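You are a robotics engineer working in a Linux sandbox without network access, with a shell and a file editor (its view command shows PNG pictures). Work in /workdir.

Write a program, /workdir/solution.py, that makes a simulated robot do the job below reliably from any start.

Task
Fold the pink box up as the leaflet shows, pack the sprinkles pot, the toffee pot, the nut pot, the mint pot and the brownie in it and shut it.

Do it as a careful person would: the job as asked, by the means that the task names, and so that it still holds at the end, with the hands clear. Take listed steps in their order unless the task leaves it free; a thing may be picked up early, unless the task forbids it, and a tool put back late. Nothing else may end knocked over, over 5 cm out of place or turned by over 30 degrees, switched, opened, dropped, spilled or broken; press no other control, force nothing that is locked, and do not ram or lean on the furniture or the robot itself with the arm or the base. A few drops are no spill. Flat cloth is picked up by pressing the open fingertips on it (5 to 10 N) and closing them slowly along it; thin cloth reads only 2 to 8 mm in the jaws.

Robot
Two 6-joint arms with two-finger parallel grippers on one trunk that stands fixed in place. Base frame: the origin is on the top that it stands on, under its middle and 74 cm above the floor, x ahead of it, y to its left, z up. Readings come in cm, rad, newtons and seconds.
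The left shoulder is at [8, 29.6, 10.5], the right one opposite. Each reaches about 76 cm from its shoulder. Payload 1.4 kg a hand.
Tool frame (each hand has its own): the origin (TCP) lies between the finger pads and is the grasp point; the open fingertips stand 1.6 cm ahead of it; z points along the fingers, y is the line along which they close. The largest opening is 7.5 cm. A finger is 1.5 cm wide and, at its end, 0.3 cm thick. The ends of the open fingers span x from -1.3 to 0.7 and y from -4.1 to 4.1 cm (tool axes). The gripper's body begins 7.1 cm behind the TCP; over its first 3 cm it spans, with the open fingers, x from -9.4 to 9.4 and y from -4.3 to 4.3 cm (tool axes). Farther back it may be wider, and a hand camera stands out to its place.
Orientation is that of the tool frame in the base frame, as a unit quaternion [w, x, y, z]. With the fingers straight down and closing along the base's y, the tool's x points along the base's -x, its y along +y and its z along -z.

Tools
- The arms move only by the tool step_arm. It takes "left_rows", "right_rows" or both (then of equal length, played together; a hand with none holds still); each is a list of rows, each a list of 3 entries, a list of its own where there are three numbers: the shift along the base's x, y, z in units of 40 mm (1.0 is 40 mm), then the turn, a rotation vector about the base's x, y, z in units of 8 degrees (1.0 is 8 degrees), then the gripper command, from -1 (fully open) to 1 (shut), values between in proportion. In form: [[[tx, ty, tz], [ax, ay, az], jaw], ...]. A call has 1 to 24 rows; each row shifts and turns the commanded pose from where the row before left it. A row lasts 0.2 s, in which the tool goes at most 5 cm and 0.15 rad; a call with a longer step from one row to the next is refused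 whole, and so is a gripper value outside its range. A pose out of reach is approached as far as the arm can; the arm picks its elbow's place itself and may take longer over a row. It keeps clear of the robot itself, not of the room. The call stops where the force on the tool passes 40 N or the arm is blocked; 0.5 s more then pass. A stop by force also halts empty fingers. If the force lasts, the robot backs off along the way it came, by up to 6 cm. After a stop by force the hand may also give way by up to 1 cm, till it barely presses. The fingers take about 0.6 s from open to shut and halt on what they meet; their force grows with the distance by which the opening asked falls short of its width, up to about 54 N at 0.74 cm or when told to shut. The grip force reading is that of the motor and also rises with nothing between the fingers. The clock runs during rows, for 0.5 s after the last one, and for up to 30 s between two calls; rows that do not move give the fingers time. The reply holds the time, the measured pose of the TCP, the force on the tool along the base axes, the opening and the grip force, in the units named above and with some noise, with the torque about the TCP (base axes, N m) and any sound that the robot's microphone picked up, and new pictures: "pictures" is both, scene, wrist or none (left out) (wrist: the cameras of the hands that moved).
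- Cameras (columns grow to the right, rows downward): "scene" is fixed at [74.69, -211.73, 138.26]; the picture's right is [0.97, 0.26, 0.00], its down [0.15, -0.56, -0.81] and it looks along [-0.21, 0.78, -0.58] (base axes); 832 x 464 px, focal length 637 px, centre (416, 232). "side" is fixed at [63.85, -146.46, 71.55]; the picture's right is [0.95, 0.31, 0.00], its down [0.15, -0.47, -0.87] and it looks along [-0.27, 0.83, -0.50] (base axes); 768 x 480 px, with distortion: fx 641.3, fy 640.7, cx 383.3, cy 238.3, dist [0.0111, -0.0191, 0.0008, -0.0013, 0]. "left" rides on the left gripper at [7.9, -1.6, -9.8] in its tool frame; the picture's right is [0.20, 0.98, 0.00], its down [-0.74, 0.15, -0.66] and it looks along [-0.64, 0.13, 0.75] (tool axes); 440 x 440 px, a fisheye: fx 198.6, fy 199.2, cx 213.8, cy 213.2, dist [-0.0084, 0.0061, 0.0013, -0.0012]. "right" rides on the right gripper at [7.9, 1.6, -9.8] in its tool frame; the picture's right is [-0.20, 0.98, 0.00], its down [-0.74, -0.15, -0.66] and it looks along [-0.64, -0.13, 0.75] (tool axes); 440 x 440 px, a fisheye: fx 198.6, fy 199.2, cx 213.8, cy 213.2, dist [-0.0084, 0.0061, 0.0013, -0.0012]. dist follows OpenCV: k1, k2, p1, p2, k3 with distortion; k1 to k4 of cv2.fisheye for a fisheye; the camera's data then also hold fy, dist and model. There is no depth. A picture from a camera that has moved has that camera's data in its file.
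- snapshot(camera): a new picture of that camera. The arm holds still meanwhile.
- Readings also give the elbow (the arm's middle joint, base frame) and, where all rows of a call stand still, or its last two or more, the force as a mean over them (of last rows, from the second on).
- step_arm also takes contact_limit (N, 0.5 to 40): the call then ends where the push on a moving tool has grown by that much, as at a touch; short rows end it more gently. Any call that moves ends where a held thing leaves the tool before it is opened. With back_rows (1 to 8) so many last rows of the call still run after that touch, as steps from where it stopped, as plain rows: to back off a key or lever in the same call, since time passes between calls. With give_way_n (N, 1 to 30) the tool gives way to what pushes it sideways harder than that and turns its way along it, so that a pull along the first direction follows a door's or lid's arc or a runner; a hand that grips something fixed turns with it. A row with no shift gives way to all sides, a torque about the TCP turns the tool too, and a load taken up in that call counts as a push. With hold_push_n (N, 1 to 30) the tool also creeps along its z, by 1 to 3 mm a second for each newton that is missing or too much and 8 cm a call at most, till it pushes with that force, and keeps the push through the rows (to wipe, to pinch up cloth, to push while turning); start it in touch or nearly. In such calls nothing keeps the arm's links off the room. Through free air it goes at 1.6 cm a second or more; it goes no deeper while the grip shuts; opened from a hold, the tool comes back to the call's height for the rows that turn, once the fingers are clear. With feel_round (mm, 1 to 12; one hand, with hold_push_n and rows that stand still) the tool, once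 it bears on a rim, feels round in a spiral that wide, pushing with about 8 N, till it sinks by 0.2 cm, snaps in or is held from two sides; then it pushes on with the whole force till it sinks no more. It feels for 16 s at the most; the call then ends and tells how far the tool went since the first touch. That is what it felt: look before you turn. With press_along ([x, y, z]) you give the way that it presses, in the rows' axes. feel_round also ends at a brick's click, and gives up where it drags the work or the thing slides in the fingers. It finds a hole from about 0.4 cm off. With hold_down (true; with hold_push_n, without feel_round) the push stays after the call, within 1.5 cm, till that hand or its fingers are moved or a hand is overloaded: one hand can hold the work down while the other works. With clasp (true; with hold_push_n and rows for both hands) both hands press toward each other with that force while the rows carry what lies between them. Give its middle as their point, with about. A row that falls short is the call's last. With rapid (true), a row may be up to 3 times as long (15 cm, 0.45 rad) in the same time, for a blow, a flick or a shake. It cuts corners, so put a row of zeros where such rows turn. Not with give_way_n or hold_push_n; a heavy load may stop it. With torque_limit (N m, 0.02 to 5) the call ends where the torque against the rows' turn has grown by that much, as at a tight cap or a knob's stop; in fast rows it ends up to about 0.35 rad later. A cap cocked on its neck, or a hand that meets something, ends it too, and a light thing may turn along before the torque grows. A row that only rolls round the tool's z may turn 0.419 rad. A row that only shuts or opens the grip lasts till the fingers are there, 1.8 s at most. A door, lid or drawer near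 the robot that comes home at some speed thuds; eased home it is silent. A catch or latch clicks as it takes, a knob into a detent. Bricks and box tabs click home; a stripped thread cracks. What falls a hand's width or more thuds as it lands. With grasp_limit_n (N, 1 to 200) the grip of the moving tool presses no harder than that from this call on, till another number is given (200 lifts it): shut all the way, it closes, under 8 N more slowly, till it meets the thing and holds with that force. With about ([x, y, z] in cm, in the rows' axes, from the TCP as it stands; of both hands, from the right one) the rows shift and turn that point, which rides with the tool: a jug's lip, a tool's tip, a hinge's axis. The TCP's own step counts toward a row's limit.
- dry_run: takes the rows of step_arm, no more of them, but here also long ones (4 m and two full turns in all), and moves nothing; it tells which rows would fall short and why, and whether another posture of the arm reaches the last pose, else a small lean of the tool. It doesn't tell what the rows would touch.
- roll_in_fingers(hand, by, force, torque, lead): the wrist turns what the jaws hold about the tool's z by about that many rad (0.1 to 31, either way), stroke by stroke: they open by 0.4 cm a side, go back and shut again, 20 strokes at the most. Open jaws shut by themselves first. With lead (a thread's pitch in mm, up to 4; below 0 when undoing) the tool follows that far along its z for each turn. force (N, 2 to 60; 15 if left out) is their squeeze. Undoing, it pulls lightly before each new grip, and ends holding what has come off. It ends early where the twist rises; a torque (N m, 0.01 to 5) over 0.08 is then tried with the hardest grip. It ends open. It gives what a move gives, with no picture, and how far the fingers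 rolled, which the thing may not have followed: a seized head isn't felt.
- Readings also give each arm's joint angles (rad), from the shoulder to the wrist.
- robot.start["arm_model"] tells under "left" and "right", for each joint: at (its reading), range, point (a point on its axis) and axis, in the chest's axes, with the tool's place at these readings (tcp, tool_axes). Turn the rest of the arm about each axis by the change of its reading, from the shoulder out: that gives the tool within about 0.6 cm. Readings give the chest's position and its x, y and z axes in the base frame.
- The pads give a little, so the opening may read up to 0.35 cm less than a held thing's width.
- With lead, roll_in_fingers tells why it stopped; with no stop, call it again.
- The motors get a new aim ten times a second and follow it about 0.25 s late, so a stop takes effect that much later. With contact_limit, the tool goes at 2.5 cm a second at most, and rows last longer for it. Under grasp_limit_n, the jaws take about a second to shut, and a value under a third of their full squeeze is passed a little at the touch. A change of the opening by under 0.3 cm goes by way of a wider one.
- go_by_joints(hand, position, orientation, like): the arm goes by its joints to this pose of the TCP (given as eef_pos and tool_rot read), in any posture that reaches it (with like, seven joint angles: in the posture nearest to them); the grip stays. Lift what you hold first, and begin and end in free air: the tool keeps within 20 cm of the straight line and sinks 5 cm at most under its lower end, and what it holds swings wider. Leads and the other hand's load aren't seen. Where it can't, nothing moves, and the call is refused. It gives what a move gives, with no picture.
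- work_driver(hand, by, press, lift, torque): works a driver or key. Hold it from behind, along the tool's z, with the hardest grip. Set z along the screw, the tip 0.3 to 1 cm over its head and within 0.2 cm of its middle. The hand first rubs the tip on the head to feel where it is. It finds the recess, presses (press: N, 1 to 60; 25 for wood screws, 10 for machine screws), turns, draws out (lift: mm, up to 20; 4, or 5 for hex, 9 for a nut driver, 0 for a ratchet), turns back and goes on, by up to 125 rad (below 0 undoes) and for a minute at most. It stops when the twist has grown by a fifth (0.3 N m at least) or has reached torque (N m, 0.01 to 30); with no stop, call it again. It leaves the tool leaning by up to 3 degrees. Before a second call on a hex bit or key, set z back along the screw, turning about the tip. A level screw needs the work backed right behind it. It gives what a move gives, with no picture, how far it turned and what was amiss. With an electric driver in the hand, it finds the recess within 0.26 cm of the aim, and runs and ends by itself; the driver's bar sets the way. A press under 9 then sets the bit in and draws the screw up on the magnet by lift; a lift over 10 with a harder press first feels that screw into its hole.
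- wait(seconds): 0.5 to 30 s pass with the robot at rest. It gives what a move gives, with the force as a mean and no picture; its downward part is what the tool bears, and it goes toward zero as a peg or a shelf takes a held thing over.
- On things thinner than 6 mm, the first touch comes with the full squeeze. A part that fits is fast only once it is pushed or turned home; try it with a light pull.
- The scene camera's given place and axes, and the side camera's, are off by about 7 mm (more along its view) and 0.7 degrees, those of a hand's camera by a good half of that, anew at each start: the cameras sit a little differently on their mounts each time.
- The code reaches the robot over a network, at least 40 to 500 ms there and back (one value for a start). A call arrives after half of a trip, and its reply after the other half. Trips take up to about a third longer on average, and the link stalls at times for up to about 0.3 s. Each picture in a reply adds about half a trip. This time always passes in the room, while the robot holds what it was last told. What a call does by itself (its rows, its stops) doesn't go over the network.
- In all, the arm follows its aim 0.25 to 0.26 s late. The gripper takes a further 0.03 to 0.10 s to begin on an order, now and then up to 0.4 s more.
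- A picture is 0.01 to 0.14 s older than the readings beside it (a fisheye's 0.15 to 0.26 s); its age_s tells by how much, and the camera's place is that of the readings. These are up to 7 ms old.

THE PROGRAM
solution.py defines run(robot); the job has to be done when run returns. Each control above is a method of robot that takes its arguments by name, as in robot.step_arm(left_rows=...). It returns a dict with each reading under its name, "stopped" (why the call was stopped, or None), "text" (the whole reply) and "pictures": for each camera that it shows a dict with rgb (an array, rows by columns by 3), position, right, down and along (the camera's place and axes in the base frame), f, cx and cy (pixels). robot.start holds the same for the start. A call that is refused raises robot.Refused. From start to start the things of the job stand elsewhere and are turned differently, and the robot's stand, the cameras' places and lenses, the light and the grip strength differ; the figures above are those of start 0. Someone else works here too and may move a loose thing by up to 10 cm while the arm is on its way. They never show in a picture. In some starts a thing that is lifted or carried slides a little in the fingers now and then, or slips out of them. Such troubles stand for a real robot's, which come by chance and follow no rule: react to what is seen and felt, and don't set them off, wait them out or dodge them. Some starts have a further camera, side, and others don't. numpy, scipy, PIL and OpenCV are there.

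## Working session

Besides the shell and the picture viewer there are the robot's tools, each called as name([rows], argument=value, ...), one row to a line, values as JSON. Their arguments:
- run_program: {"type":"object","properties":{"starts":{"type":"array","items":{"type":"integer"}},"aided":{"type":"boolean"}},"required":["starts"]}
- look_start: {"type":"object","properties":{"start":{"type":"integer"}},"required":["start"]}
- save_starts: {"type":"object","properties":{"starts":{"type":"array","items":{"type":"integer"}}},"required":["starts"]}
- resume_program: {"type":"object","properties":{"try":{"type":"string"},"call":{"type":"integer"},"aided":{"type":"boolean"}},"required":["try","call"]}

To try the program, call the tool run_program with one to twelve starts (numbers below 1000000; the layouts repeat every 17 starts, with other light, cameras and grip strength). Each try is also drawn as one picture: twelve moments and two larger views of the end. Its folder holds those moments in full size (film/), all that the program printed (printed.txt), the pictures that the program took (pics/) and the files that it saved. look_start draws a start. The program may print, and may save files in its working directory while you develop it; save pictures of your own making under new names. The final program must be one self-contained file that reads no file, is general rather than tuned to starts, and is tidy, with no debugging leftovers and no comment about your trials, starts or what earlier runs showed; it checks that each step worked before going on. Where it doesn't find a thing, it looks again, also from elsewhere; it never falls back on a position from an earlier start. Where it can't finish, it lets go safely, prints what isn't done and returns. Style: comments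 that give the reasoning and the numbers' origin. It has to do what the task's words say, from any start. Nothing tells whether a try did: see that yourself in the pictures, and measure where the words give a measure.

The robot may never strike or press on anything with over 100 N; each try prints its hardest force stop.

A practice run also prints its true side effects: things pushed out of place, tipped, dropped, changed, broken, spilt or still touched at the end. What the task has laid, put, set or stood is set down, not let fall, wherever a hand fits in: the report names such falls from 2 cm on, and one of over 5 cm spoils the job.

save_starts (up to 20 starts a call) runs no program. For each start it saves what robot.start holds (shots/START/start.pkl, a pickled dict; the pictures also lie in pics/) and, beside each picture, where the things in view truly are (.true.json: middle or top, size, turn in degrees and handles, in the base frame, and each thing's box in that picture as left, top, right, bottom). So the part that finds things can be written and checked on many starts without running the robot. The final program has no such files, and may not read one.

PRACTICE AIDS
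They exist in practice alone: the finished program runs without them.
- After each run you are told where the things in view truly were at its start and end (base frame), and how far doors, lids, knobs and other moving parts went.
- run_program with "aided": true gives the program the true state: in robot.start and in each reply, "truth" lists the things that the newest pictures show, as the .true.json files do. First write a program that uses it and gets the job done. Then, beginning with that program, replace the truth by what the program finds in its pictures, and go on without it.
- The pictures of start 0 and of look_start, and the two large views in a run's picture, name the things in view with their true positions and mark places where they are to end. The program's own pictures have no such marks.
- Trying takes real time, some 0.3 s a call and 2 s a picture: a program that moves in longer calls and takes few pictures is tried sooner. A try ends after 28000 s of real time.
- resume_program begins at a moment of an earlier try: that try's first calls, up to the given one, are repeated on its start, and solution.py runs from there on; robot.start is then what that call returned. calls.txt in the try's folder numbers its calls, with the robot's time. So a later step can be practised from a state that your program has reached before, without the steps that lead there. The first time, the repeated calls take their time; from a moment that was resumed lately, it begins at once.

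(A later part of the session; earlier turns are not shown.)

```bash
cd /workdir; cat src/20_hand.py
```

```text
# ---------------------------------------------------------------- one hand
TIP = 1.6
MIRROR = np.diag([1.0, -1.0, 1.0])
# State of the calibration: 6 joint offsets, 3 sags, camera mount (3 turns, 3 shifts), box x, y, yaw, its creases.
JOINTS, SAG, TURN, SHIFT, BOX, FOLDS = slice(0, 6), slice(6, 9), slice(9, 12), slice(12, 15), slice(15, 18), slice(18, None)
STATE = 18 + len(CREASES)


# The hand's outermost points in tool axes: open fingertips, body, camera.
HULL = np.array([(x, y, z) for y in (-4.3, 4.3) for x, z in ((0, 1.7), (-9.4, -7.1), (-4, -7.1), (2, -7.1))] + [(10, y, -9) for y in (-1, 4)])
BODY = HULL[HULL[:, 2] < 0]
# More points on the hand, about 4 cm apart: between the fingers, on the body and round the wrist.
SKIN = np.vstack([HULL, [(x, y, z) for y in (-4.3, 0, 4.3) for x, z in ((0, 1.7), (-4, -3), (1, -3), (-9.4, -7.1), (-6, -7.1), (2, -7.1), (-9.4, -10))],
                  [(6, 1.6, -9)], [(x, y, z) for x in (-8.4, -4.4, -0.4) for y in (-4, 0, 4) for z in (-13, -16.6, -20)]])


def off_hand(P, p, R):
    """How far points are from the hand's body, wrist, camera and shut fingers."""
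    q = (P - p) @ R; d = TIP - q[:, 2]
    blocks = (((-3.7, 0, -8.5), (5.7, 4.3, 1.7)), ((-4.4, 0, -15), (4, 4, 5)), ((8.5, 1.6, -10.5), (1.5, 1.5, 1.5)))
    fingers = np.max([0.84 * (-q[:, 0] - 0.7 - 0.65 * d), q[:, 0] - 1.4, np.abs(q[:, 1]) - 0.5 - 0.2 * d, -d, d - 8.7], 0)
    return np.min([fingers] + [(np.abs(q - middle) - half).max(1) for middle, half in blocks], 0)


def off_mast(P):
    """How far points are from the 5.5 cm round the mast that the robot keeps out of."""
    return np.hypot(P[:, 0], P[:, 1]) - 5.5


def off_foot(P):
    """How far points are from the plate that the arm stands on."""
    return (np.abs(P - SHOULDER * [1, 1, 0]) - [6, 11.5, 4.5]).max(1)


def lowest(p, R):
    return p[2] + (HULL @ R[2]).min()


def hover(p, R, over):
    """This pose raised till the hand is so high over the table; tilted outward where the wrist's stop calls for it."""
    tried = []
    for tilt in range(0, 64, 4):
        Q = rot(np.cross(outward(p), Z), tilt) @ R
        q = p + Z * max(0, over - lowest(p, Q)); tried.append((margin(q, Q) - 0.001 * tilt, q, Q))
        if slack(q, Q) > 0.05 and margin(q, Q) > 0: return q, Q
    return max(tried, key=lambda t: t[0])[1:]


def mirrored(name):
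    return name[:-1] + {'L': 'R', 'R': 'L'}.get(name[-1], name[-1])


class Hand:
    """Moves one arm in true coordinates, and learns from the box how these differ from the readings."""
    def __init__(s, robot, name):
        s.robot, s.name = robot, name
        s.M = MIRROR if name == 'left' else np.eye(3)
        s.x = np.zeros(STATE); s.x[SAG] = np.radians([0.14, 0.27, 0.55])
        s.P = np.diag(np.r_[np.radians([1.0, 2, 2, 2.5, 2.5, 3]), np.radians([0.06, 0.12, 0.3]), np.radians([0.5] * 3), [0.4] * 3, 2, 2, 0.1, [0.002] * len(CREASES)] ** 2)
        s.read(robot.start); s.sync(); s.gap = s.opening; s.clicks = 0; s.adrift = False
        # These are set as they are found.
        s.other = s.plan = s.leaflet = s.grey = None; s.things = []

    def read(s, reply):
        s.reply = reply; w, *v = reply[s.name + '_tool_rot']
        s.read_p = s.M @ np.array(reply[s.name + '_eef_pos'], float)
        s.read_R = s.M @ Rotation.from_quat([*v, w]).as_matrix() @ s.M
        s.force = s.M @ np.array(reply[s.name + '_wrist_force'], float)
        s.opening, s.squeeze = reply[s.name + '_opening'], reply[s.name + '_grip_force']; s.body = spheres(*s.pose())

    def picture(s, pic):
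        if s.name == 'right': return pic
        pic = dict(pic, rgb=np.ascontiguousarray(pic['rgb'][:, ::-1]), cx=pic['rgb'].shape[1] - 1 - pic['cx'])
        for key, sign in (('position', 1), ('right', -1), ('down', 1), ('along', 1)): pic[key] = sign * MIRROR @ pic[key]
        if pic.get('model') == 'radial': pic['dist'] = np.array(pic['dist']) * [1, 1, 1, -1, 1]
        return pic

    @staticmethod
    def levers(p, R):
        _, axes, at = joints(p, R)
        masses = ((1.2, (at[1] + at[2]) / 2, 1), (1.0, (at[2] + at[3]) / 2, 2), (0.6, at[4], 3), (0.9, p - 12 * R[:, 2], 3))
        out = np.cross(axes[1], Z)
        return axes, at, np.array([sum(0.0981 * m * ((c - at[j]) @ out) for m, c, last in masses if j <= last) for j in (1, 2, 3)])

    def bent(s, p, R, sign):
        """Reading -> truth (sign 1), truth -> reading (sign -1)."""
        axes, at, torque = s.levers(p, R); d = s.x[JOINTS].copy(); d[1:4] += s.x[SAG] * torque
        for j in range(5, -1, -1):
            H = exp(sign * d[j] * axes[j]); p, R = at[j] + H @ (p - at[j]), H @ R
        return p, R

    def pose(s): return s.bent(s.read_p, s.read_R, 1)

    def sync(s):
        s.cmd = s.read_p, s.read_R; s.bias = np.zeros(6); s.adrift = True

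    def anchor(s):
        """Rows go on from the robot's last aim, which is known only roughly after a stop. A move by joints names it outright."""
        x, y, z, w = Rotation.from_matrix(s.M @ s.cmd[1] @ s.M).as_quat().tolist()
        try:
            s.read(s.robot.go_by_joints(hand=s.name, position=(s.M @ s.cmd[0]).tolist(), orientation=[w, x, y, z], like=s.reply[s.name + '_joint angles']))
        except s.robot.Refused as e:
            DBG('REFUSED', e); return
        s.adrift = False; SHOW(s)

    def note_leaflet(s, foot, axes, half):
        s.leaflet, s.other.leaflet = (foot, axes, half), (MIRROR @ foot, MIRROR @ axes, half)

    def off_leaflet(s, P):
        """How far points are from the leaflet, which is 27 cm high and leans back by 27 degrees."""
        foot, axes, half = s.leaflet; along, back, up = np.moveaxis((P - foot) @ axes, -1, 0)
        return np.max([np.abs(along) - half, up - 27, 0.45 * up - 0.89 * back], 0)

    def off_other(s, p, R, more=0.0):
        """How far this arm, at this pose, is from the other arm (grown by so much more), and its links from the leaflet, which they may pass closer."""
        a, b = spheres(p, R), s.other.body; links = a[a[:, 3] > 3]
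        arms = np.linalg.norm(a[:, None, :3] - b[:, :3] @ MIRROR, axis=2) - a[:, 3:] - b[:, 3]
        return min(arms.min() - more, (s.off_leaflet(links[:, :3]) - links[:, 3]).min() + 2)

    def aim(s): return s.bent(*s.cmd, 1)

    def move(s, way, speed=3.0, turn=7.0, rest=0, picture=False, trimmed=False, may_stop=False, **options):
        """Through the poses (place, axes, gap; None: as before) at cm and degrees a row. Returns why it stopped."""
        last, steps = (*s.aim(), s.gap), [(*s.cmd, s.gap)]; asked = []
        if way and not trimmed: s.bias = np.zeros(6)
        for p, R, g in way:
            pose = last[0] if p is None else p + s.bias[:3], last[1] if R is None else exp(s.bias[3:]) @ R, last[2] if g is None else g
            # The robot refuses a row of over 5 cm or 8.6 degrees, and ends the call at one out of reach.
            for q, Q, gap in steps_to(last, pose, speed, turn):
                steps += steps_to(steps[-1], (*within_reach(*s.bent(q, Q, -1)), gap), 4.9, 8.5); asked.append((*s.bent(q, Q, -1), gap))
            last = pose
        steps = steps[1:] + steps[-1:] * rest
        CHECK(s, asked)
        while steps:
            part, steps, rows = steps[:24], steps[24:], []
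            for p, R, g in part:
                turned = log(s.M @ R @ s.cmd[1].T @ s.M)
                # The jaws make a change of under 0.3 cm by way of a wider opening, which would let go.
                if abs(g - s.gap) < 0.33 and 0 < g < 7.4: g = s.gap
                rows.append([(s.M @ (p - s.cmd[0]) / 4).tolist(), (np.degrees(turned) / 8).tolist(), float(np.clip(1 - g / 3.75, -1, 1))])
                s.cmd, s.gap = (p, R), g
            s.read(s.robot.step_arm(**{s.name + '_rows': rows}, pictures='wrist' if picture and not steps else 'none', **options))
            s.clicks += s.reply['text'].count('click')
            why = s.reply['stopped'] or ('out of reach' if 'out of reach' in s.reply['text'] else None)
            if why:
                s.sync(); break
        if way or why: SHOW(s)
        if why and not may_stop: raise Stopped(why)
        return why

    def go(s, p=None, R=None, gap=None, **options): return s.move([(p, R, gap)], **options)

    def grip(s, limit):
        """Shut the jaws, and wait till they bear on something: under a low limit they close slowly."""
        s.press([(None, None, 0)], rest=2, grasp_limit_n=limit)
        for _ in range(5):
            if s.squeeze > 0.5 * min(limit, 50): break
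            s.move([], rest=2, may_stop=True)

    def holds(s):
        """Whether the jaws are shut on one of the things to pack, which are held more lightly than the card."""
        return s.gap == 0 and 3.5 < s.opening < 6 and s.squeeze < 25

    def note_lag(s):
        q, Q = s.pose(); a, A = s.aim(); s.bias = np.r_[a - q, log(A @ Q.T)]

    def trim(s, p, R, **options):
        """In free air: take out what the joints' friction left of the way."""
        s.note_lag()
        return s.go(p, R, rest=1, trimmed=True, **options)

    def press(s, way, **options):
        """A move against card that is not gripped: the robot may take its sliding for a lost load, and stop."""
        bias = s.bias
        for pose in way:
            for last in (False, False, True):
                s.bias = bias; why = s.go(*pose, trimmed=True, may_stop=not last, **options)
                if not why: break
                if 'left the tool' not in why: raise Stopped(why)

    def track(s, way, most=26.0, **options):
        """Push something that gives: each step asks for as much more as the soft arm fell short at the last one."""
        for pose in way:
            s.note_lag(); s.press([pose], **{'speed': 2.0, 'turn': 8.0, **options}); TIPS(s, pose)
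            if np.linalg.norm(s.force) > most: raise Stopped('the card does not give')

    def settle(s, p, R, gap=None, within=0.13, **options):
        why = s.go(p, R, gap, **options)
        for _ in range(3):
            if why or np.linalg.norm(s.pose()[0] - p) < within: break
            why = s.trim(p, R)
        return why

    def descend(s, p, R, heights, gap=None, **options):
        """Down to this pose in stages. The joints' friction then acts one way only, and each stage makes up for the last one's error.
        Returns whether the way was free; friction alone reads up to 8 N."""
        s.go(*hover(p + heights[0] * Z, R, -9), gap, speed=2, **options)
        for z in heights[1:]:
            if s.force[2] > 9: return False
            s.note_lag(); s.go(*hover(p + z * Z, R, -9), speed=1.5, trimmed=True, **options)
        return s.pose()[0][2] < p[2] + 0.9

    def travel(s, p, R, gap=None, over=9.0, clear=3.0, again=2, **options):
        """Up, across by the joints (which keeps them off their stops), and down to this pose."""
        card = s.card(); card = card[card[:, 2] > 1.5]
        def high(q, Q):
            """Also so far clear over any card within 4 cm of the hand."""
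            q, Q = hover(q, Q, over); P = q + SKIN @ Q.T
            lack = (card[:, 2] + clear - P[:, 2:]) * (np.linalg.norm(P[:, None, :2] - card[:, :2], axis=2) < 4)
            return hover(q, Q, lowest(q, Q) + lack.max(initial=0))
        a, b = high(*s.pose()), high(p, R)
        if s.adrift and not s.go(*a, may_stop=True): s.anchor()
        corners, across = [joints(*a)[0], joints(*b)[0]], []
        # Next to the mast, from 1.25 rad on, the arm only swings: there is no room for the hand to turn.
        corners[1:1] = [np.r_[min(q[0], 1.25), q[1:]] for q in corners if np.abs(corners[1] - corners[0]).max() > 0.4]
        for qa, qb in zip(corners, corners[1:]):
            n = math.ceil(np.abs((qb - qa) * [1.4, 1, 1, 1, 1, 1]).max() / 0.13)
            across += [high(*forward(qa + (qb - qa) * k / n)) for k in range(1, n + 1)]
        across = [(q + outward(q) * max(0, 10.5 - foot_room(q, Q)), Q) for q, Q in across]
        for q, Q in across[:-1]:
            while s.off_leaflet(q + HULL @ Q.T).min() < 4 and foot_room(q, Q) > 12: q -= outward(q)
            while off_mast(q + SKIN @ Q.T).min() < 0.5 and foot_room(q, Q) > 12: q += 0.5 * unit(q * [1, 1, 0])
        across = [high(*pose) for pose in across]
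        why = s.move([(*a, None)] + [(*q, gap) for q in across] + [(p, R, gap)], **{'speed': 4.0, 'turn': 8.0, 'may_stop': True, **options})
        # Where one row fell short, the rest of the way is planned anew from there.
        if why == 'out of reach' and again: s.travel(p, R, gap, over, clear, again - 1, **options)
        elif why: raise Stopped(why)

    def withdraw(s, back, up=0.0, gap=None, **options):
        """Back along the fingers, and up."""
        p, R = s.pose(); p1 = p - back * R[:, 2]
        return s.move([(*hover(q, R, -9), gap) for q in (p1, p1 + up / 2 * Z, p1 + up * Z)[back == 0:3 if up else 1]], **options)

    def draw_in(s, toward=None, over=9):
        """Fold the arm to 25 cm from its shoulder, where it can swing past the leaflet; then swing it to this bearing."""
        turns = [joints(*s.pose())[0][0]] + ([] if toward is None else [math.radians(toward)])
        poses = [forward([b, -0.37, 1.94, 1.07, math.pi / 2, 0]) for b in turns]
        def room(p, R): return s.off_leaflet(p + HULL @ R.T).min()
        while min(room(*hover(*pose, over)) for pose in poses) < 3: over += 2
        for pose in poses: s.travel(*hover(*pose, over), 7.5, over=over, grasp_limit_n=200)

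    def make_way(s):
        """Wait higher up than the other arm's wrist ever gets."""
        s.draw_in(s.other.plan.waiting[1], 24); s.draw_in(over=42)

    # ---- the box frame
    def box(s): return np.array([*s.x[BOX][:2], 0.0]), rot(Z, math.degrees(s.x[BOX][2]))

    def at(s, *q):
        c, B = s.box(); return c + B @ np.array(q, float).ravel()

    def dir(s, *v): return s.box()[1] @ np.array(v, float).ravel()

    def on(s, panel, p, R, box=None, **angles):
        """Where a pose given on the flat blank gets to with this panel, for the box's present or given place."""
        Rs, ts = placements({**s.angles, **angles}); k = NAMES.index(panel); c, B = box or s.box()
        return c + B @ (Rs[k] @ np.array(p, float) + ts[k]), B @ Rs[k] @ R

    def card(s, names=NAMES, **angles):
        c, B = s.box(); return c + card_points({**s.angles, **angles}, names) @ B.T

    def off_card(s):
        """A function that tells how far points are from the card that stands up, and from the room under it."""
        card = np.vstack([s.card() - z * Z for z in range(12)]); tree = cKDTree(card[card[:, 2] > 1].tolist() + [[0, 0, -99]])
        return lambda P: tree.query(P, distance_upper_bound=3)[0] - CARD / 2

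    def put(s, box):
        s.x[BOX] = *box[0][:2], math.radians(bearing(box[1][:, 0]))

    @property
    def angles(s): return dict(zip(CREASES, np.degrees(s.x[FOLDS])))

    def expect(s, spread=8.0, **angles):
        """These creases have been bent to about these angles."""
        for name, a in angles.items():
            i = 18 + CREASES.index(name); s.x[i] = math.radians(a)
            s.P[i, :] = s.P[:, i] = 0; s.P[i, i] = math.radians(spread) ** 2

    def hear(s, other):
        """Take over what the other hand knows of the box; in the mirrored world left and right change places."""
        s.x[BOX] = other.x[BOX] * [1, -1, -1] + [0, 0, math.pi]
        s.P[BOX, :] = s.P[:, BOX] = 0; s.loosen(1.5, 2.5)
        s.expect(1.5, **{mirrored(n): a for n, a in other.angles.items()})

    def loosen(s, cm, degrees):
        s.P[BOX, BOX] += np.diag([cm, cm, math.radians(degrees)]) ** 2

    # ---- seeing
    def view(s, fresh=True):
        if fresh: s.move([], rest=1, picture=True)
        pic = s.picture(s.reply['pictures'][s.name]); told = Camera(pic)
        v = View(pic); v.opening = s.opening; v.read_pose = s.read_p, s.read_R
        v.mount = s.read_R.T @ (told.p - s.read_p), s.read_R.T @ told.R
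        s.place(v)
        v.block(hand_outline(v))
        return v

    def place(s, v):
        v.tool_p, v.tool_R = s.bent(*v.read_pose, 1)
        v.p, v.R = v.tool_p + v.tool_R @ (v.mount[0] + s.x[SHIFT]), v.tool_R @ exp(s.x[TURN]) @ v.mount[1]

    def learn_mount(s, views):
        """The fingertips' place in the picture tells how the camera sits on its mount."""
        for side in (-1, 1):
            for _ in range(2):
                found = []
                for v in views:
                    tip = APEX * [1, side, 1] + [0, side * v.opening / 2, 0]
                    def pixel(x): return v.lens((tip - v.mount[0] - x[SHIFT]) @ exp(x[TURN]) @ v.mount[1])
                    a = find_apex(v, pixel(s.x))
                    if a is not None: found.append(a - pixel(s.x))
            if not found: continue
            H = np.stack([(pixel(s.x + 1e-4 * e) - pixel(s.x)) / 1e-4 for e in np.eye(STATE)], 1)
            K = s.P @ H.T @ np.linalg.inv(H @ s.P @ H.T + 0.7 ** 2 * np.eye(2))
            s.x = s.x + K @ np.median(found, 0); s.P = s.P - K @ H @ s.P

    def fit(s, v):
        """Lay the box on this picture, and learn from it. The box stands on the table and the hand is free."""
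        s.place(v); c, B = s.box(); axes, at, torque = s.levers(v.tool_p, v.tool_R)
        H = np.zeros((6, STATE)); H[:, JOINTS] = np.vstack([axes.T, np.cross(axes, v.p - at).T])
        H[:, SAG] = H[:, 1:4] * torque; H[:3, TURN] = H[3:, SHIFT] = v.tool_R
        H[3:5, 15:17] = -np.eye(2); H[:, 17] = -np.r_[Z, np.cross(Z, v.p - c)]
        H = np.vstack([B.T @ H[:3], B.T @ H[3:], np.eye(STATE)[FOLDS]])
        # What the model leaves out acts mostly as play in the wrist.
        play = H[:, 3:6] * math.radians(0.2)
        C = H @ s.P @ H.T + play @ play.T + np.diag([math.radians(0.1) ** 2] * 3 + [0.06 ** 2] * 3 + [math.radians(0.2) ** 2] * len(CREASES))
        f = fit_card(v, B.T @ v.R, B.T @ (v.p - c), s.angles, C)
        if f is None: return None
        K = s.P @ H.T @ np.linalg.inv(C)
        s.x = s.x + K @ f['x']; s.P = s.P - K @ (C - f['cov']) @ K.T; s.P = (s.P + s.P.T) / 2
        return f

    def study(s, views, moved=(1.0, 2.0), **unsure):
        """Fit the views after something has moved. unsure: crease -> angles that it may have, the likeliest first."""
        s.loosen(*moved); x, P = s.x.copy(), s.P.copy()
        def attempt(guess):
            s.x, s.P = x.copy(), P.copy(); s.expect(**guess)
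            fits = [s.fit(v) for v in views]
            return sum(f['score'] for f in fits if f), guess, s.x, s.P, fits
        top = attempt({name: guesses[0] for name, guesses in unsure.items()})
        for name, guesses in unsure.items():
            for a in guesses[1:]:
                other = attempt({**top[1], name: a})
                # A guess that merely hides the panel gets no marks against it, and must not win by that.
                i = 18 + CREASES.index(name)
                if other[0] > top[0] + 4 and s.P[i, i] < math.radians(4) ** 2: top = other
        _, _, s.x, s.P, fits = top
        FIT(s, views, fits, unsure)
        return fits
```

```bash
cd /workdir; cat dev/t94.py; ls runs/082*; ls runs/082*/*112* ; grep -n '!!' runs/082*/*112*/log.txt | head -20
```

```text
import sys; sys.path.insert(0,'dev'); sys.path.insert(0,'.')
import pickle, numpy as np, off, solution as S
from scipy.spatial import cKDTree
run=sys.argv[1]
h,things=off.hand(run,'there'); print(h.angles, h.x[S.BOX])
L=pickle.load(open(f'runs/{run}/moves.pkl','rb'))
lines=[l for l in open(f'runs/{run}/log.txt') if l.startswith('#') and ' box[' in l and ' fit ' not in l]
print(len(L),len(lines))
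card=h.card(); tree=cKDTree(card[card[:,2]>1.5])
class Stop(Exception): pass
for i,l in enumerate(lines):
    n=int(l[1:].split()[0][:-1])
    if n in map(int,sys.argv[2:]):
        h.cmd=L[i-1][0]; h.read_p,h.read_R=L[i-1][1:3]; h.adrift=False
        goal=h.bent(*L[i][0],1)
        def move(way,**k):
            last=(*h.aim(),7.5)
            for p,R,g in way:
                for q,Q,_ in S.steps_to(last,(p,R,7.5),4,8):
                    P=q+np.vstack([S.SKIN,S.UNDERSIDE])@Q.T; d,k=tree.query(P); j=d.argmin(); sp=S.spheres(q,Q); e=tree.query(sp[:,:3])[0]-sp[:,3]
                    print(n,q.round(1),S.joints(q,Q)[0].round(2),'hand',d[j].round(1),P[j].round(1),tree.data[k[j]].round(1),'arm',e.min().round(1),e.argmin())
                last=(p,R,7.5)
        h.move=move; h.travel(*goal,7.5,over=9.5)
runs/082_start103:
calls.txt
film
film.png
fit004.jpg
fit006.jpg
fit008.jpg
fit010.jpg
fit012.jpg
fit014.jpg
fit016.jpg
fit102.jpg
fit128.jpg
fit140.jpg
fit152.jpg
fit164.jpg
fit176.jpg
fit192.jpg
fit205.jpg
fit218.jpg
fit233.jpg
fit248.jpg
fit263.jpg
fit273.jpg
fit282.jpg
fit293.jpg
fit302.jpg
fit310.jpg
fit318.jpg
fit334.jpg
fit346.jpg
fit357.jpg
fit366.jpg
fit372.jpg
fit497.jpg
fit509.jpg
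fit523.jpg
fit540.jpg
fit562.jpg
fit579.jpg
fit594.jpg
fit617.jpg
fit639.jpg
fit651.jpg
fit671.jpg
fit690.jpg
fit709.jpg
fit728.jpg
fit750.jpg
fit755.jpg
fit764.jpg
fit767.jpg
fit812.jpg
log.txt
moves.pkl
pics
printed.txt
solution.py
state_ears.pkl
state_far.pkl
state_front_wall.pkl
state_lid_edges.pkl
state_packing.pkl
state_park.pkl
state_roll.pkl
state_shut_lid.pkl
state_side_walls.pkl
state_there.pkl

runs/082_start111:
calls.txt
film
film.png
fit004.jpg
fit006.jpg
fit008.jpg
fit010.jpg
fit012.jpg
fit014.jpg
fit016.jpg
fit116.jpg
fit128.jpg
fit144.jpg
fit157.jpg
fit169.jpg
fit185.jpg
fit199.jpg
fit213.jpg
fit224.jpg
fit233.jpg
fit244.jpg
fit253.jpg
fit261.jpg
fit269.jpg
fit285.jpg
fit296.jpg
fit305.jpg
fit311.jpg
fit385.jpg
fit395.jpg
fit409.jpg
fit426.jpg
fit448.jpg
fit463.jpg
fit480.jpg
fit503.jpg
fit526.jpg
fit538.jpg
fit574.jpg
fit593.jpg
fit612.jpg
fit651.jpg
fit669.jpg
fit674.jpg
fit683.jpg
fit686.jpg
fit730.jpg
log.txt
moves.pkl
pics
printed.txt
solution.py
state_ears.pkl
state_far.pkl
state_front_wall.pkl
state_lid_edges.pkl
state_packing.pkl
state_park.pkl
state_roll.pkl
state_shut_lid.pkl
state_side_walls.pkl
state_there.pkl

runs/082_start112:
calls.txt
film
film.png
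fit004.jpg
fit006.jpg
fit008.jpg
fit010.jpg
fit012.jpg
fit014.jpg
fit016.jpg
log.txt
moves.pkl
pics
printed.txt
solution.py

runs/082_start116:
calls.txt
film
film.png
fit004.jpg
fit006.jpg
fit008.jpg
fit010.jpg
fit012.jpg
fit014.jpg
fit016.jpg
fit085.jpg
fit097.jpg
fit109.jpg
fit122.jpg
fit135.jpg
fit150.jpg
fit164.jpg
fit178.jpg
fit188.jpg
fit197.jpg
fit208.jpg
fit217.jpg
fit225.jpg
fit233.jpg
fit249.jpg
fit260.jpg
fit269.jpg
fit275.jpg
fit346.jpg
fit357.jpg
fit371.jpg
fit386.jpg
fit407.jpg
fit422.jpg
fit438.jpg
fit461.jpg
fit484.jpg
fit496.jpg
fit532.jpg
fit551.jpg
fit570.jpg
fit589.jpg
fit608.jpg
fit613.jpg
fit622.jpg
fit625.jpg
fit669.jpg
log.txt
moves.pkl
pics
printed.txt
solution.py
state_ears.pkl
state_far.pkl
state_front_wall.pkl
state_lid_edges.pkl
state_packing.pkl
state_park.pkl
state_roll.pkl
state_shut_lid.pkl
state_side_walls.pkl
state_there.pkl

runs/082_start117:
calls.txt
film
film.png
fit004.jpg
fit006.jpg
fit008.jpg
fit010.jpg
fit012.jpg
fit014.jpg
fit016.jpg
fit128.jpg
fit141.jpg
fit155.jpg
fit168.jpg
fit180.jpg
fit192.jpg
fit208.jpg
fit221.jpg
fit235.jpg
fit246.jpg
fit255.jpg
fit266.jpg
fit275.jpg
fit283.jpg
fit291.jpg
fit307.jpg
fit318.jpg
fit329.jpg
fit338.jpg
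fit344.jpg
fit422.jpg
fit432.jpg
fit446.jpg
fit462.jpg
fit484.jpg
fit506.jpg
fit522.jpg
fit538.jpg
fit561.jpg
fit584.jpg
fit607.jpg
fit630.jpg
fit642.jpg
fit679.jpg
fit715.jpg
fit733.jpg
fit752.jpg
fit771.jpg
fit776.jpg
fit785.jpg
fit788.jpg
fit833.jpg
log.txt
moves.pkl
pics
printed.txt
solution.py
state_ears.pkl
state_far.pkl
state_front_wall.pkl
state_lid_edges.pkl
state_packing.pkl
state_park.pkl
state_roll.pkl
state_shut_lid.pkl
state_side_walls.pkl
state_there.pkl

runs/082_start121:
calls.txt
film
film.png
fit004.jpg
fit006.jpg
fit008.jpg
fit010.jpg
fit012.jpg
fit014.jpg
fit016.jpg
fit126.jpg
fit138.jpg
fit150.jpg
fit166.jpg
fit178.jpg
fit190.jpg
fit205.jpg
fit220.jpg
fit234.jpg
fit245.jpg
fit254.jpg
fit265.jpg
fit274.jpg
fit282.jpg
fit290.jpg
fit306.jpg
fit317.jpg
fit328.jpg
fit337.jpg
fit343.jpg
fit414.jpg
fit425.jpg
fit439.jpg
fit456.jpg
fit477.jpg
fit493.jpg
fit509.jpg
fit532.jpg
fit553.jpg
fit565.jpg
fit602.jpg
fit621.jpg
fit640.jpg
fit660.jpg
fit679.jpg
fit684.jpg
fit693.jpg
fit696.jpg
fit740.jpg
log.txt
moves.pkl
pics
printed.txt
solution.py
state_ears.pkl
state_far.pkl
state_front_wall.pkl
state_lid_edges.pkl
state_packing.pkl
state_park.pkl
state_roll.pkl
state_shut_lid.pkl
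state_side_walls.pkl
state_there.pklls: cannot access 'runs/082*/*112*': No such file or directory
grep: runs/082*/*112*/log.txt: No such file or directory
```

```bash
cd /workdir; cat src/35_pick.py
```

```text
# ---------------------------------------------------------------- moving the things
KIT = {'pot': 4, 'brownie': 1}
SQUEEZE = {'pot': 12, 'brownie': 8}


def survey(h, views=()):
    """All five things, and the views that show them. If one is missing, the hand looks from other places too."""
    views = list(views)
    # A thing that stands scores 0.9, a pot on its side 0.7, and the table's grain 0.45.
    for aside_by, higher, least in ((0, 0, 0.72), (-11, 3, 0.65), (9, 6, 0.55)):
        views += [overhead(h, r, b + aside_by, z + higher, tilt) for r, b, z, tilt in h.plan.views]
        if h.leaflet[2] > 25: find_leaflet(h, views)
        things = spot(h, views, (35, -30), 56, KIT, least); DBG('   survey', things)
        if len(things) == 5: return things, views
    raise GiveUp('not all five things are to be seen')


def jaws(camera, pitch):
    """Fingers down and the camera toward this bearing; then the tips swung away from it."""
    return rot(np.cross(Z, heading(camera)), pitch) @ frame(-Z, heading(camera))


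def holding(h, thing, R):
    """The TCP's place when the pads, 1.1 cm from their tips, lie just under the thing's top."""
    return thing.p + Z * (floor_at(h, thing.p) + HEIGHT[thing.kind] - 0.65) - 0.5 * R[:, 2]


def off_thing(P, thing):
    """How far points are from a thing, beside it or over it."""
    d = (P - thing.p) @ rot(Z, thing.turn)
    beside = np.hypot(d[:, 0], d[:, 1]) if thing.kind == 'pot' else np.abs(d[:, :2]).max(1)
    return np.maximum(beside - SIZE[thing.kind] / 2, d[:, 2] - HEIGHT[thing.kind] - CARD)


# The hand from below, every 1.5 cm or so: the fingers' roots, the body with its rail, the camera and its stalk.
UNDERSIDE = np.array([(x, y, -7.1) for x in np.linspace(-9.4, 2, 8) for y in np.linspace(-4.3, 4.3, 7)]
                     + [(x, y, -9) for x in np.linspace(3, 10, 6) for y in (-1, 0.5, 2, 4)]
                     + [(x, y, z) for z in (-4.5, -6) for x in (0.65 * z - 1.7, 0.3 * z, 1.3) for y in (-5, -3, 3, 5)])


def in_the_way(h, thing, things):
    """Functions that tell how far points are from the other things, the box and the arm's foot."""
    return [lambda P, o=o: off_thing(P, o) for o in things if o is not thing] + [h.off_card(), off_foot]


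def jaw_room(h, p, R, gap, obstacles):
    """How much room the hand has at this pose and on its way down to it: 0 is none and 1 enough."""
    # Nothing else may get between the jaws either.
    P = p + np.vstack([FINGERS + np.sign(FINGERS * Y) * gap / 2, np.linspace(-Y, Y, 9) * gap / 2, UNDERSIDE]) @ R.T
    free = min([h.off_leaflet(P).min() / 2, (p + BODY @ R.T)[:, 2].min()] + [off(P).min() for off in obstacles])
    for q, Q in ((p, R), hover(p, R, 9)):
        skin = q + SKIN @ Q.T; free = min(free, h.off_other(q, Q, 3) / 3, h.off_leaflet(skin).min() / 1.2, off_mast(skin).min())
    # With the elbow nearly straight, the wrist's friction swings the tips by a centimetre.
    stretched = max(0, FOREARM_BEND + 0.65 - joints(p + 2 * Z, R)[0][2])
    # The last centimetre of room is worth less than the first.
    free = np.interp(free, (-9, 0, 0.7, 1.6), (-9, 0, 0.75, 1))
    return min(free, margin(p, R) / 0.1, margin(p + 3 * Z, R) / 0.1) - stretched


def best_jaws(h, thing, pitch, gap, obstacles, liked=None):
    """The most room that the jaws can have round a thing, and their axes and roll for it. A roll near the liked one counts more."""
    home = bearing(SHOULDER - thing.p)
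    rolls = range(-100, 101, 10) if thing.kind == 'pot' else wrap(thing.turn - home, 90) + np.array([-90, 0, 90])
    def room(roll):
        R = jaws(home + roll, pitch)
        awkward = 0.003 * abs(pitch - 15) + (0.0007 * abs(roll) if liked is None else 0.003 * abs(roll - liked))
        return jaw_room(h, holding(h, thing, R), R, gap, obstacles) - awkward, R, roll
    return max(map(room, rolls), key=lambda r: r[0])


def refind(h, thing, things):
    """Look at a thing from close by; someone may have moved it. Returns whether it is in the picture."""
    view = h.view(); found = spot(h, [view], thing.p, 13, KIT); DBG('   refind', thing, found); seen, strays = [], []
    for new in found:
        known = min(things, key=new.apart)
        if new.apart(known) > 3.2:
            if new.score > 0.85: strays.append(new)
        elif known not in seen:
            # What stands where a known thing stood is that thing, even if a glint makes it look like the other kind.
            if new.kind != known.kind: new = (spot(h, [view], new.p, 1.5, {known.kind: 1}, 0.5) + [known])[0]
            known.p, known.turn = new.p, new.turn; seen.append(known)
    if thing in seen: return True
    for new in sorted(strays, key=lambda new: (new.kind != thing.kind, new.apart(thing)))[:1]:
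        for new in spot(h, [view], new.p, 1.5, {thing.kind: 1}):
            thing.p, thing.turn = new.p, new.turn
            return True
    return False


def floor_at(h, p):
    c, B = h.box(); return CARD if np.abs(B.T @ (p - c)).max() < 9 else 0.0


def move_thing(h, thing, things, goals, failures, over=5.5):
    """Pick a thing up and set it down; after a failure, with the jaws turned otherwise.
    goals() lists the places for it, each with its turn (None: any) and what it counts less than the first."""
    obstacles = in_the_way(h, thing, things)
    def plan(pitches, liked):
        ways, places = [], goals()
        for pitch in pitches:
            here, R, roll = best_jaws(h, thing, pitch, wide, obstacles, liked)
            for goal, turn, less in places:
                there, Q, _ = best_jaws(h, Thing('pot' if turn is None else thing.kind, goal, turn or 0.0), pitch, loose, obstacles)
                # What is lacking of half the room counts three times.
                ways.append((sum(room + 2 * min(room, 0.5) for room in (here, there)) - less, R, Q, goal, pitch, roll)); ROOM(ways, here, there, less)
        ROOM(ways)
        return max(ways, key=lambda w: w[0])[1:]
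    loose, roll = SIZE[thing.kind] + 0.8, (None, None, 60, -60)[failures % 4]
    for _ in range(4):
        wide, was = SIZE[thing.kind] + (1.7 if floor_at(h, thing.p) else 2.2), thing.p
        R, _, _, pitch, roll = plan(range(0, 55, 5), roll); h.travel(*hover(holding(h, thing, R), R, 7.5), 7.5, over=over, grasp_limit_n=200)
        if not refind(h, thing, things): raise Stopped(f'a {thing.kind} is not where it was')
        if np.linalg.norm(thing.p - was) < 1.5: break
    R, Q, goal, *_ = plan((pitch - 5, pitch, pitch + 5), roll); p = holding(h, thing, R)
    # Stretched out, the arm stops up to 0.6 cm short of what its camera has shown.
    p = p + outward(p) * np.interp(radius(p), (40, 55), (0, 0.6))
    h.travel(*hover(p, R, 6.5 if floor_at(h, thing.p) else 4.4), wide, over=4.4, clear=1.2)
    if not h.descend(p, R, (2.8, 1.8, 0.9, 0), wide): raise Stopped(f'the jaws do not get down round a {thing.kind}')
    h.grip(SQUEEZE[thing.kind])
    if abs(h.opening - SIZE[thing.kind]) > 0.9: raise Stopped(f'the jaws have missed a {thing.kind}')
    high = (h.pose()[0] - p)[2]
    # Where the way is barred or something has got under it, it goes back to where it stood.
    for to, Q in ((goal, Q), (thing.p, R)):
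        thing.p, thing.turn, R = to, thing.turn + bearing(Q[:, 0]) - bearing(R[:, 0]), Q; p = holding(h, thing, Q) + high * Z
        try:
            h.travel(*hover(p, Q, over), over=over, clear=5, speed=2.5)
        except Stopped:
            if to is goal and h.holds(): continue
            raise
        # The last correction comes while it is still over the others.
        if h.descend(p, Q, [z for z in (7.3, 4.9, 3.2, 1.9, 0.9, 0) if z < over - 1]): break
    held = h.holds()
    h.go(None, None, loose, rest=1, grasp_limit_n=200, trimmed=True)
    h.move([(*hover(p, Q, over - 2), None), (*hover(p, Q, 8), 7.5)], speed=2, trimmed=True)
    if thing.p is not goal or not held or not refind(h, thing, things): raise Stopped(f'a {thing.kind} has not got to its place')


def turn_pot(h, pot, things, views):
    """Take a fallen pot across its diameter with the hand leaning one way, and set it down with the hand leaning the other way.
    That makes a quarter turn at most, so a pot that is upside down only gets onto its side."""
    obstacles, others = in_the_way(h, pot, things), [t for t in things if t is not pot]
    def pose(at, axis, R, spare=0.0):
        """The pads lie 0.5 cm off the middle, toward the end that leaves the fingertips more room over the table."""
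        return at + Z * (floor_at(h, at) + middle_height(axis) + spare) + math.copysign(0.5, pot.axis[2]) * axis - 0.6 * R[:, 2], R
    def room(p, R): return min(jaw_room(h, p, R, 6.6, obstacles), 3 * lowest(p, R), 0.75)
    def pick():
        fingers = [rot(heading(a), lean) @ -Z for lean in (2, 15, 30, 43) for a in range(0, 360, 20)]
        ways = [pose(pot.p, pot.axis, frame(z, k * pot.axis)) for z in fingers for k in (1, -1)]
        # The fingers should come from the lid's side, or else at least 30 degrees off the axis.
        return max(ways, key=lambda w: room(*w) - np.interp(w[1][:, 2] @ pot.axis, (-0.6, 0, 0.8, 0.9), (0, 0.5, 0.6, 1.2)))
    for over in (9, 6.5):
        h.travel(*hover(*pick(), over), 7.5, over=over, grasp_limit_n=200); views = views + [h.view()]
        seen = lay_pot(h, views, pot.p, others); pot.p, pot.axis = seen.p, seen.axis; DBG('   lay', seen)
        if pot.axis[2] > 0.9: return
    p, R = pick(); held = R.T @ pot.axis; between_them = math.degrees(math.acos(-held[2]))
    # Let go at a tilt of under 50 degrees, it rocks onto its foot.
    lean = min(44, between_them if between_them < 86 else between_them - 80)
    leans = [rot(Z, a) @ frame(-Z, X) @ rot(Y, math.copysign(lean, held[0])) for a in range(0, 360, 15)]
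    places = [q for q in (pot.p, *h.plan.staging) if np.linalg.norm(h.card() * [1, 1, 0] - q, axis=1).min() > 5 and min(np.linalg.norm(t.p - q) for t in others) > 7]
    # If it stays on its side, it is best laid with the lid toward the shoulder.
    ways = [pose(q, Q @ held, Q, 0.15) for q in places or [pot.p] for Q in leans]
    q, Q = max(ways, key=lambda w: room(*w) - 0.2 * outward(w[0]) @ w[1] @ held); DBG('   turn', between_them, lean, room(p, R), room(q, Q), Q @ held)
    h.travel(*hover(p, R, 5.5), 6.8, over=5.5)
    if not h.descend(p, R, (4.5, 3.3, 1.8, 0.9, 0), 6.8): raise Stopped('the jaws do not get down round a fallen pot')
    h.grip(SQUEEZE['pot'])
    if abs(h.opening - 4.3) > 0.9: raise Stopped('the jaws have missed a fallen pot')
    h.travel(*hover(q, Q, 6.5), over=6.5, clear=5.5, speed=2.5); h.descend(q, Q, (3.2, 1.9, 0.9, 0))
    h.go(None, None, 6.6, rest=3, grasp_limit_n=200, trimmed=True); h.go(*hover(q, Q, 7), speed=2, trimmed=True)


def stand_up(h, search, seats=()):
    """After a mishap: the things as this search finds them, once every pot stands upright again. On these seats in the box they are known to."""
    sure = []
    for _ in range(7):
        things, views = search(h); places = sure + [h.at(*seat, 0) for seat in seats]
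        for pot in (t for t in things if t.kind == 'pot' and all(np.linalg.norm(t.p - p) > 2.3 for p in places)):
            seen = lay_pot(h, views, pot.p, [t for t in things if t is not pot]); DBG('   lies', seen)
            # A fallen pot scores 2.4 at least, and clutter up to 1.8.
            if seen.axis[2] < 0.9 and seen.score > 2: break
        else: return things
        pot.p, pot.axis = seen.p, seen.axis; attempt(h, turn_pot, pot, things, views)
        if pot.axis[2] > 0.9: sure.append(pot.p)
    raise GiveUp('a pot has fallen over and cannot be stood up')


def hand_over(h, thing, things, goals, failures):
    """The same as move_thing, but by the other hand."""
    g = h.other; call_helper(g, h, 0, 26)
    theirs = [Thing(t.kind, MIRROR @ t.p, -t.turn) for t in things]; fetched = theirs[things.index(thing)]
    move_thing(g, fetched, theirs, lambda: [(MIRROR @ p, None, less) for p, _, less in goals()], failures)
    thing.p, thing.turn = MIRROR @ fetched.p, -fetched.turn
    g.make_way()


def park(h):
    """Clear the table where the box is going to be worked."""
    things, views = survey(h); h.plan = type(h.plan)(h)
    spots = [p for p in h.plan.spots if radius(p) < 62 and h.plan.aside(p) > 0.8 and h.off_leaflet(p) > 5.5]
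    spots = [p for p in spots if min(h.off_other(*hover(p, upright(p, 15), z)) for z in (1, 8)) > 3 and bare(h, views, p, things)]; DBG('   spots', len(spots))
    def nearest_spot():
        # The open jaws need 1.8 cm between two things, and more at the brownie's corners.
        def crowded(p): return max([0] + [(6.4 if o.kind == thing.kind else 7.4) - np.linalg.norm(p - o.p) for o in things if o is not thing])
        # The other hand cannot get past the first one's foot.
        free = [p for p in spots if mover is move_thing or radius(MIRROR @ p) < 45]
        if not free or min(map(crowded, free)) > 1: raise GiveUp('there is no room to set the things aside')
        # The fingers that fold the right front ear pass low over the corner of a patch.
        ear = h.plan.ears[0] + h.plan.ears[1] @ [13, -13, 0]
        def cost(p): return radius(p) + 0.4 * np.linalg.norm(p - thing.p) + 40 * crowded(p) + 20 * (np.linalg.norm(p - ear) < 6)
        return [(min(free, key=cost), None, 0)]
    failures, done = 0, []
    while failures < 6:
        todo = sorted((t for t in things if h.plan.aside(t.p) < 0 and t not in done), key=lambda t: radius(t.p)); h.things = things
        if not todo: return
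        thing = todo[0]; done.append(thing)
        # The mast stands at a bearing of 101 degrees, 31 cm from the shoulder, and the arm cannot reach behind it.
        mover = hand_over if bearing(thing.p - SHOULDER) > 85 and thing.p[1] > 0 else move_thing
        if not attempt(h, mover, thing, things, nearest_spot, failures): things, failures = stand_up(h, survey), failures + 1
    raise GiveUp('the things cannot be set aside')
```

```bash
cd /workdir; cat dev/hooks.py dev/common.py dev/full.py b.sh
```

```text
# ======== development hooks
import pickle, sys, os, time
np.set_printoptions(precision=2,suppress=True,linewidth=200)
import builtins
def DBG(*a): print(*a)
def TRACE():
    import traceback; e=sys.exc_info()[1]; print('FAILED',repr(e)[:200],[f'{f.name}:{f.lineno}' for f in traceback.extract_tb(e.__traceback__)][1:])
def print(*a,**k):
    if 'MOCK' in globals(): builtins.print(*a,**k)
    else:
        if str(a[0]).startswith(('Done','Giving')): builtins.print(*a,**k)
        with open('log.txt','a') as f: builtins.print(*a,file=f,**k)
class Counted:
    def __init__(s,robot,n=0): s.robot=robot; s.n=n; s.start=robot.start; s.Refused=robot.Refused; s.truth={}; s.note(robot.start)
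    def note(s,r):
        s.fresh=[t['name'] for t in r.get('truth') or []]
        for t in r.get('truth') or []: s.truth[t['name']]=t
    def __getattr__(s,k):
        f=getattr(s.robot,k)
        def g(**kw):
            s.n+=1; r=f(**kw); s.note(r); return r
        return g
def where():
    f=sys._getframe(2)
    while f.f_code.co_name in ('move','go','trim','fit','look','travel','settle','glance','draw_in','track','withdraw','press','descend'): f=f.f_back
    return f'{f.f_code.co_name}:{f.f_lineno}'
SWEEP=[]
def CHECK(h,steps):
    if 'MOCK' in globals() and not where().startswith(('move_thing','grip','overhead')):
        for p,R,g in steps: SWEEP.append((where(),(np.vstack([FINGERS[::3]+np.sign(FINGERS[::3]*Y)*(g or 0)/2,UNDERSIDE,SKIN[SKIN[:,2]<-9]])@R.T+p)@h.M))
    if steps:
        c=min((h.off_other(p,R),k) for k,(p,R,g) in enumerate(steps))
        if c[0]<3: print('   !! other arm',round(c[0],1),'row',c[1],'of',len(steps),h.name,where(),steps[c[1]][0],joints(*steps[c[1]][:2])[0])
    m=[margin(p,R) for p,R,g in steps]
    if m and min(m)<0.02: i=int(np.argmin(m)); print('   !! margin',round(min(m),2),'row',i,'of',len(m),where(),joints(*steps[i][:2])[0],np.round(m[max(0,i-4):i+4],2),steps[i][0])
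    worst=(99,)
    for k,(p,R,g) in enumerate(steps):
        H=np.vstack([HULL,[(4+a,b,-16.6) for a in(-4,4) for b in (-4,4)],[(x,y,-8) for x in (-9.4,-6,-3) for y in (-4.3,0,4.3)]]); H[H[:,2]>0,1]*=((g or h.opening)/2+.3)/4.3
        d=h.off_leaflet(H@R.T+p); P=(H@R.T+p)@h.M; i=d.argmin(); worst=min(worst,(round(d[i],1),k,str(H[i]),round(P[i]@table(1,0)),round(P[i]@table(0,1)),round(P[i,2])))
    if steps:
        D=np.array([np.hypot(*(p+SKIN@R.T)[:,:2].T) for p,R,g in steps]); k,i=np.unravel_index(D.argmin(),D.shape)
        if D.min()<6: print('   !! mast',D.min(1).round(0),SKIN[i],steps[k][0]+steps[k][1]@SKIN[i],h.name,where())
    if worst[0]<1.5: print('   !! leaflet',*worst,'of',len(steps),h.name,where())
    if THINGS and steps and not where().startswith(('move_thing','grip')):
        def near(p,R,g):
            H=np.vstack([FINGERS[::6]+np.sign(FINGERS[::6]*Y)*(g or 0)/2,[(x,y,z) for x in np.linspace(-9.4,2,7) for y in (-4.3,0,4.3) for z in (-7.1,-10)],[(x,1.6,-9.5) for x in (5,7,10)],[(4+a,b,z) for a in(-4,0,4) for b in (-4,0,4) for z in (-12,-16.6,-20)]])@R.T+p
            return min(off_thing(H@h.M,t).min() for t in THINGS)
        c=min(near(*q) for q in steps)
        if c<1.2: print('   !! thing',round(c,1),h.name,where())
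    def low(p,R,g):
        H=HULL.copy(); k=H[:,2]>0; H[k,1]*=(g/2+.3)/4.3; return p[2]+(H@R[2]).min()
    if steps and min(low(*q) for q in steps)<-2.8: print('   !! low',round(min(low(*q) for q in steps),2),where())
LOG=[]
def SHOW(h):
    LOG.append((h.cmd,h.read_p,h.read_R,h.force,h.M[1,1]*h.M@np.array(h.reply[h.name+'_torque']),h.reply['stopped']))
    if type(h.robot.robot).__name__!='Mock': pickle.dump(LOG,open('moves.pkl','wb'))
    r=h.reply; p,R=h.pose(); a,A=h.aim(); c,B=h.box()
    extra=[l[:150] for l in r['text'].split('\n') if l and not l.startswith(('left_','right_','chest','clock','stop','picture')) and 'allow a turn' not in l]
    print(f"#{h.robot.n}{h.name[0]} {where():15s} t={r['clock']:.0f} box{B.T@(p-c)} err{B.T@(p-a)} r{np.degrees(B.T@log(R@A.T)).round(1)} F{(B.T@h.force).round(0)} o={h.opening}/{h.gap:.2f} g={r[h.name+'_grip_force']} {(r['stopped'] or '')[:110]}",extra or '')
SHORT={'left side':'sideL','right side':'sideR','left front ear':'earFL','right front ear':'earFR','left back ear':'earBL','right back ear':'earBR','front wall':'front','wall top':'top','inner wall':'inner','back wall':'back','lid':'lid','lid flap':'flap','left lid wing':'wingL','right lid wing':'wingR'}
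def TRUTH(h):
    if not hasattr(h.robot,'fresh'): return ''
    out=[]
    for n in h.robot.fresh:
        t=h.robot.truth[n]
        if 'moves' in t and abs(t['now'])>1.4: out.append(f"{SHORT.get(n[9:],n)}={t['now']:.0f}")
        elif n=='pink box': out.append(f"BOX{t['centre']} {t['yaw']:.0f} tilt{t['tilt']}".replace(', ',','))
    return ' '.join(sorted(out))
def draw_fit(view,f,k=2):
    im=cv2.resize(view.rgb[...,::-1],None,fx=k,fy=k,interpolation=cv2.INTER_CUBIC).copy()
    if f:
        e=edge_points(view,f['R'],f['p'],f['angles']); hit=set(f['e']['k'][f['hit']])
        for uv,i in zip(e['uv'],e['k']):
            cv2.circle(im,tuple(np.round((uv+.5)*k*16-8).astype(int)),14,(0,255,0) if i in hit else (0,0,255),-1,cv2.LINE_AA,4)
    return im
def FIT(h,views,fits,free):
    sd=dict(zip(CREASES,np.degrees(np.sqrt(np.diag(h.P)[FOLDS])))); A=h.angles
    print(f"#{h.robot.n}    fit {h.name[0]}",' '.join(f"{f['hit'][f['plain']].sum()}/{f['plain'].sum()}+{f['hit'][~f['plain']].sum()}/{(~f['plain']).sum()}" if f else 'none' for f in fits),f"A={agreement(fits):.1f} box{h.x[BOX][:2].round(1)} {math.degrees(h.x[17]):.1f}",' '.join(f"{n}={A[n]:.0f}~{sd[n]:.1f}" for n in free),'| T:',TRUTH(h))
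    if type(h.robot.robot).__name__!='Mock': cv2.imwrite(f'fit{h.robot.n:03d}.jpg',np.hstack([draw_fit(v,f,1.4) for v,f in zip(views,fits)]))
THINGS=[]
def SAVE(tag,*hands,things=None):
    THINGS[:]=things or ([] if tag=='packing' else hands[0].things)
    d=[{k:v for k,v in h.__dict__.items() if k not in('robot','reply','other','plan','things')} for h in hands]; robot=hands[0].robot
    more={'plan':type(hands[0].plan).__name__,'things':[(t.kind,t.p,t.turn,t.score) for t in THINGS]}
    if type(robot.robot).__name__!='Mock': pickle.dump((robot.n,d,more),open(f'state_{tag}.pkl','wb'))
    print(f'=== saved {tag} at call {robot.n}')
def LOAD(robot,path):
    n,d,more=pickle.loads(bytes.fromhex(STATES[path])); robot=Counted(robot,n)
    if isinstance(d,dict): d=[d]
    THINGS[:]=[Thing(*t) for t in more.get('things',[])]
    hands=[Hand(robot,d[0]['name']),Hand(robot,'left' if d[0]['name']=='right' else 'right')]
    for h,e in zip(hands,d):
        if 'angles' in e:
            h.x[:18]=e.pop('x'); h.P[:18,:18]=e.pop('P'); h.expect(0.1,**e.pop('angles'))
        h.__dict__.update(e)
    hands[0].other,hands[1].other=hands[1],hands[0]; hands[0].things=THINGS[:]; hands[0].plan=globals()[more.get('plan','SlantwisePlan')](hands[0])
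    return hands
def BEGIN(robot):
    robot=Counted(robot); t=robot.truth['pink box']; h=Hand(robot,'right' if t['centre'][1]<0 else 'left')
    m=h.M[1,1]; h.x[BOX]=t['centre'][0],m*t['centre'][1],math.radians(t['yaw'] if m>0 else 180-t['yaw']); return h
def PEEK(h,cam='side'):
    if cam not in h.robot.start['pictures']: cam='scene'
    r=h.robot.snapshot(camera=cam); print(f'#{h.robot.n}    peek',TRUTH(h))
def TIPS(h,w):
    p,R=h.pose(); c,B=h.box()
    def tips(p,R,g): return np.array([B.T@(p+REACH*R[:,2]+k*g/2*R[:,1]-c) for k in(-1,1)])
    T=tips(p,R,h.opening); print('      tips',*T.round(1),'off',*(T-tips(*w)).round(1))
def TRY(h,f,*a,**k):
    try: return f(h,*a,**k)
    except Stopped as e:
        print('FAILED',f.__name__,a,str(e)[:100]); PEEK(h); h.go(None,None,5,grasp_limit_n=200,may_stop=True); h.withdraw(3,5,may_stop=True)
ROOMS={}
def ROOM(ways,*a):
    if a: ROOMS[len(ways)-1]=a
    else: k=max(range(len(ways)),key=lambda k:ways[k][0]); print('   room',np.round([*ways[k][4:],*ROOMS[k]],2))
RUN=run
def BOTH(robot):
    r=Counted(robot); a,b=Hand(r,'right'),Hand(r,'left'); a.other,b.other=b,a; return find_blank(a,b)
def run(robot):
    try: job(robot)
    except (Stopped,GiveUp) as e:
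        builtins.print('ABORT',repr(e)[:200]); TRACE()
def job(robot):
    RUN(Counted(robot))
cat src/[0-8]*.py dev/hooks.py dev/common.py $1 > solution.py
python3 - $1 <<'P'
import re,sys
open('solution.py','a').write('\nSTATES='+repr({p:open('runs/'+p,'rb').read().hex() for p in re.findall(r"LOAD\(robot,'([^']+)'",open(sys.argv[1]).read())})+'\n')
P
```

```bash
cd /workdir; grep -n -B6 -A8 '!! leaflet' runs/082_start112/log.txt | cut -c1-220 | head -70
```

```text
47-#55r move_thing:1685 t=100 box[32.9  29.26  2.44] err[-0.46  0.07  0.19] r[0.1 0.6 0.3] F[-0.  0.  2.] o=4.44/0.00 g=12.9  
48-#56r move_thing:1687 t=101 box[33.02 29.22  2.3 ] err[-0.31  0.04  0.06] r[0.2 0.5 0.2] F[-2. -1.  0.] o=5.36/5.40 g=0.0  
49-#57r move_thing:1688 t=103 box[33.64 29.34  9.12] err[ 0.27  0.15 -0.34] r[ 0.3 -0.5  0.3] F[ 1. -0. -2.] o=7.49/7.50 g=0.0  
50-   refind pot(12.8,19.2,-96|0.98) [pot(12.8,19.0,-12|0.96), brownie(7.0,24.2,41|0.75)]
51-   room [30.    0.    0.96  0.81  0.  ]
52-   !! other arm 2.5 row 2 of 23 right move_thing:1665 [21.67  0.26  9.4 ] [1.08 0.2  1.71 0.98 1.59 0.16]
53:   !! leaflet 0.4 2 [-9.4 -4.3 -8. ] 19 23 19 of 23 right move_thing:1665
54-#59r move_thing:1665 t=110 box[ 17.19 -18.08   8.81] err[-0.24  0.45 -0.14] r[ 1.3  0.4 -0.4] F[-2.  3. -1.] o=7.49/7.50 g=0.1  ['the right forearm leant on something, up to 8 N']
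55-   refind pot(61.8,7.2,-12|0.95) []
56-move_thing was stopped: a pot is not where it was
57-FAILED Stopped('a pot is not where it was') ['move_thing:1666']
58-#61    peek BOX[23.4,-41.4,0.2] 45 tilt0
59-#62r get_clear:1921  t=112 box[ 17.25 -18.02   8.79] err[0.05 0.02 0.01] r[-0.1 -0.   0. ] F[-2.  3.  1.] o=7.49/7.50 g=0.1  
60-#63r get_clear:1923  t=114 box[ 16.81 -17.07  18.5 ] err[ 0.28 -0.33  0.1 ] r[-0.9 -0.8  0.1] F[-2.  2. -2.] o=7.49/7.50 g=0.0  
61-#64r overhead:947    t=117 box[-3.53 -5.8  13.23] err[ 0.05 -0.04  0.24] r[-0.3 -0.   0.3] F[-0. -1.  1.] o=7.49/7.50 g=0.0  
```

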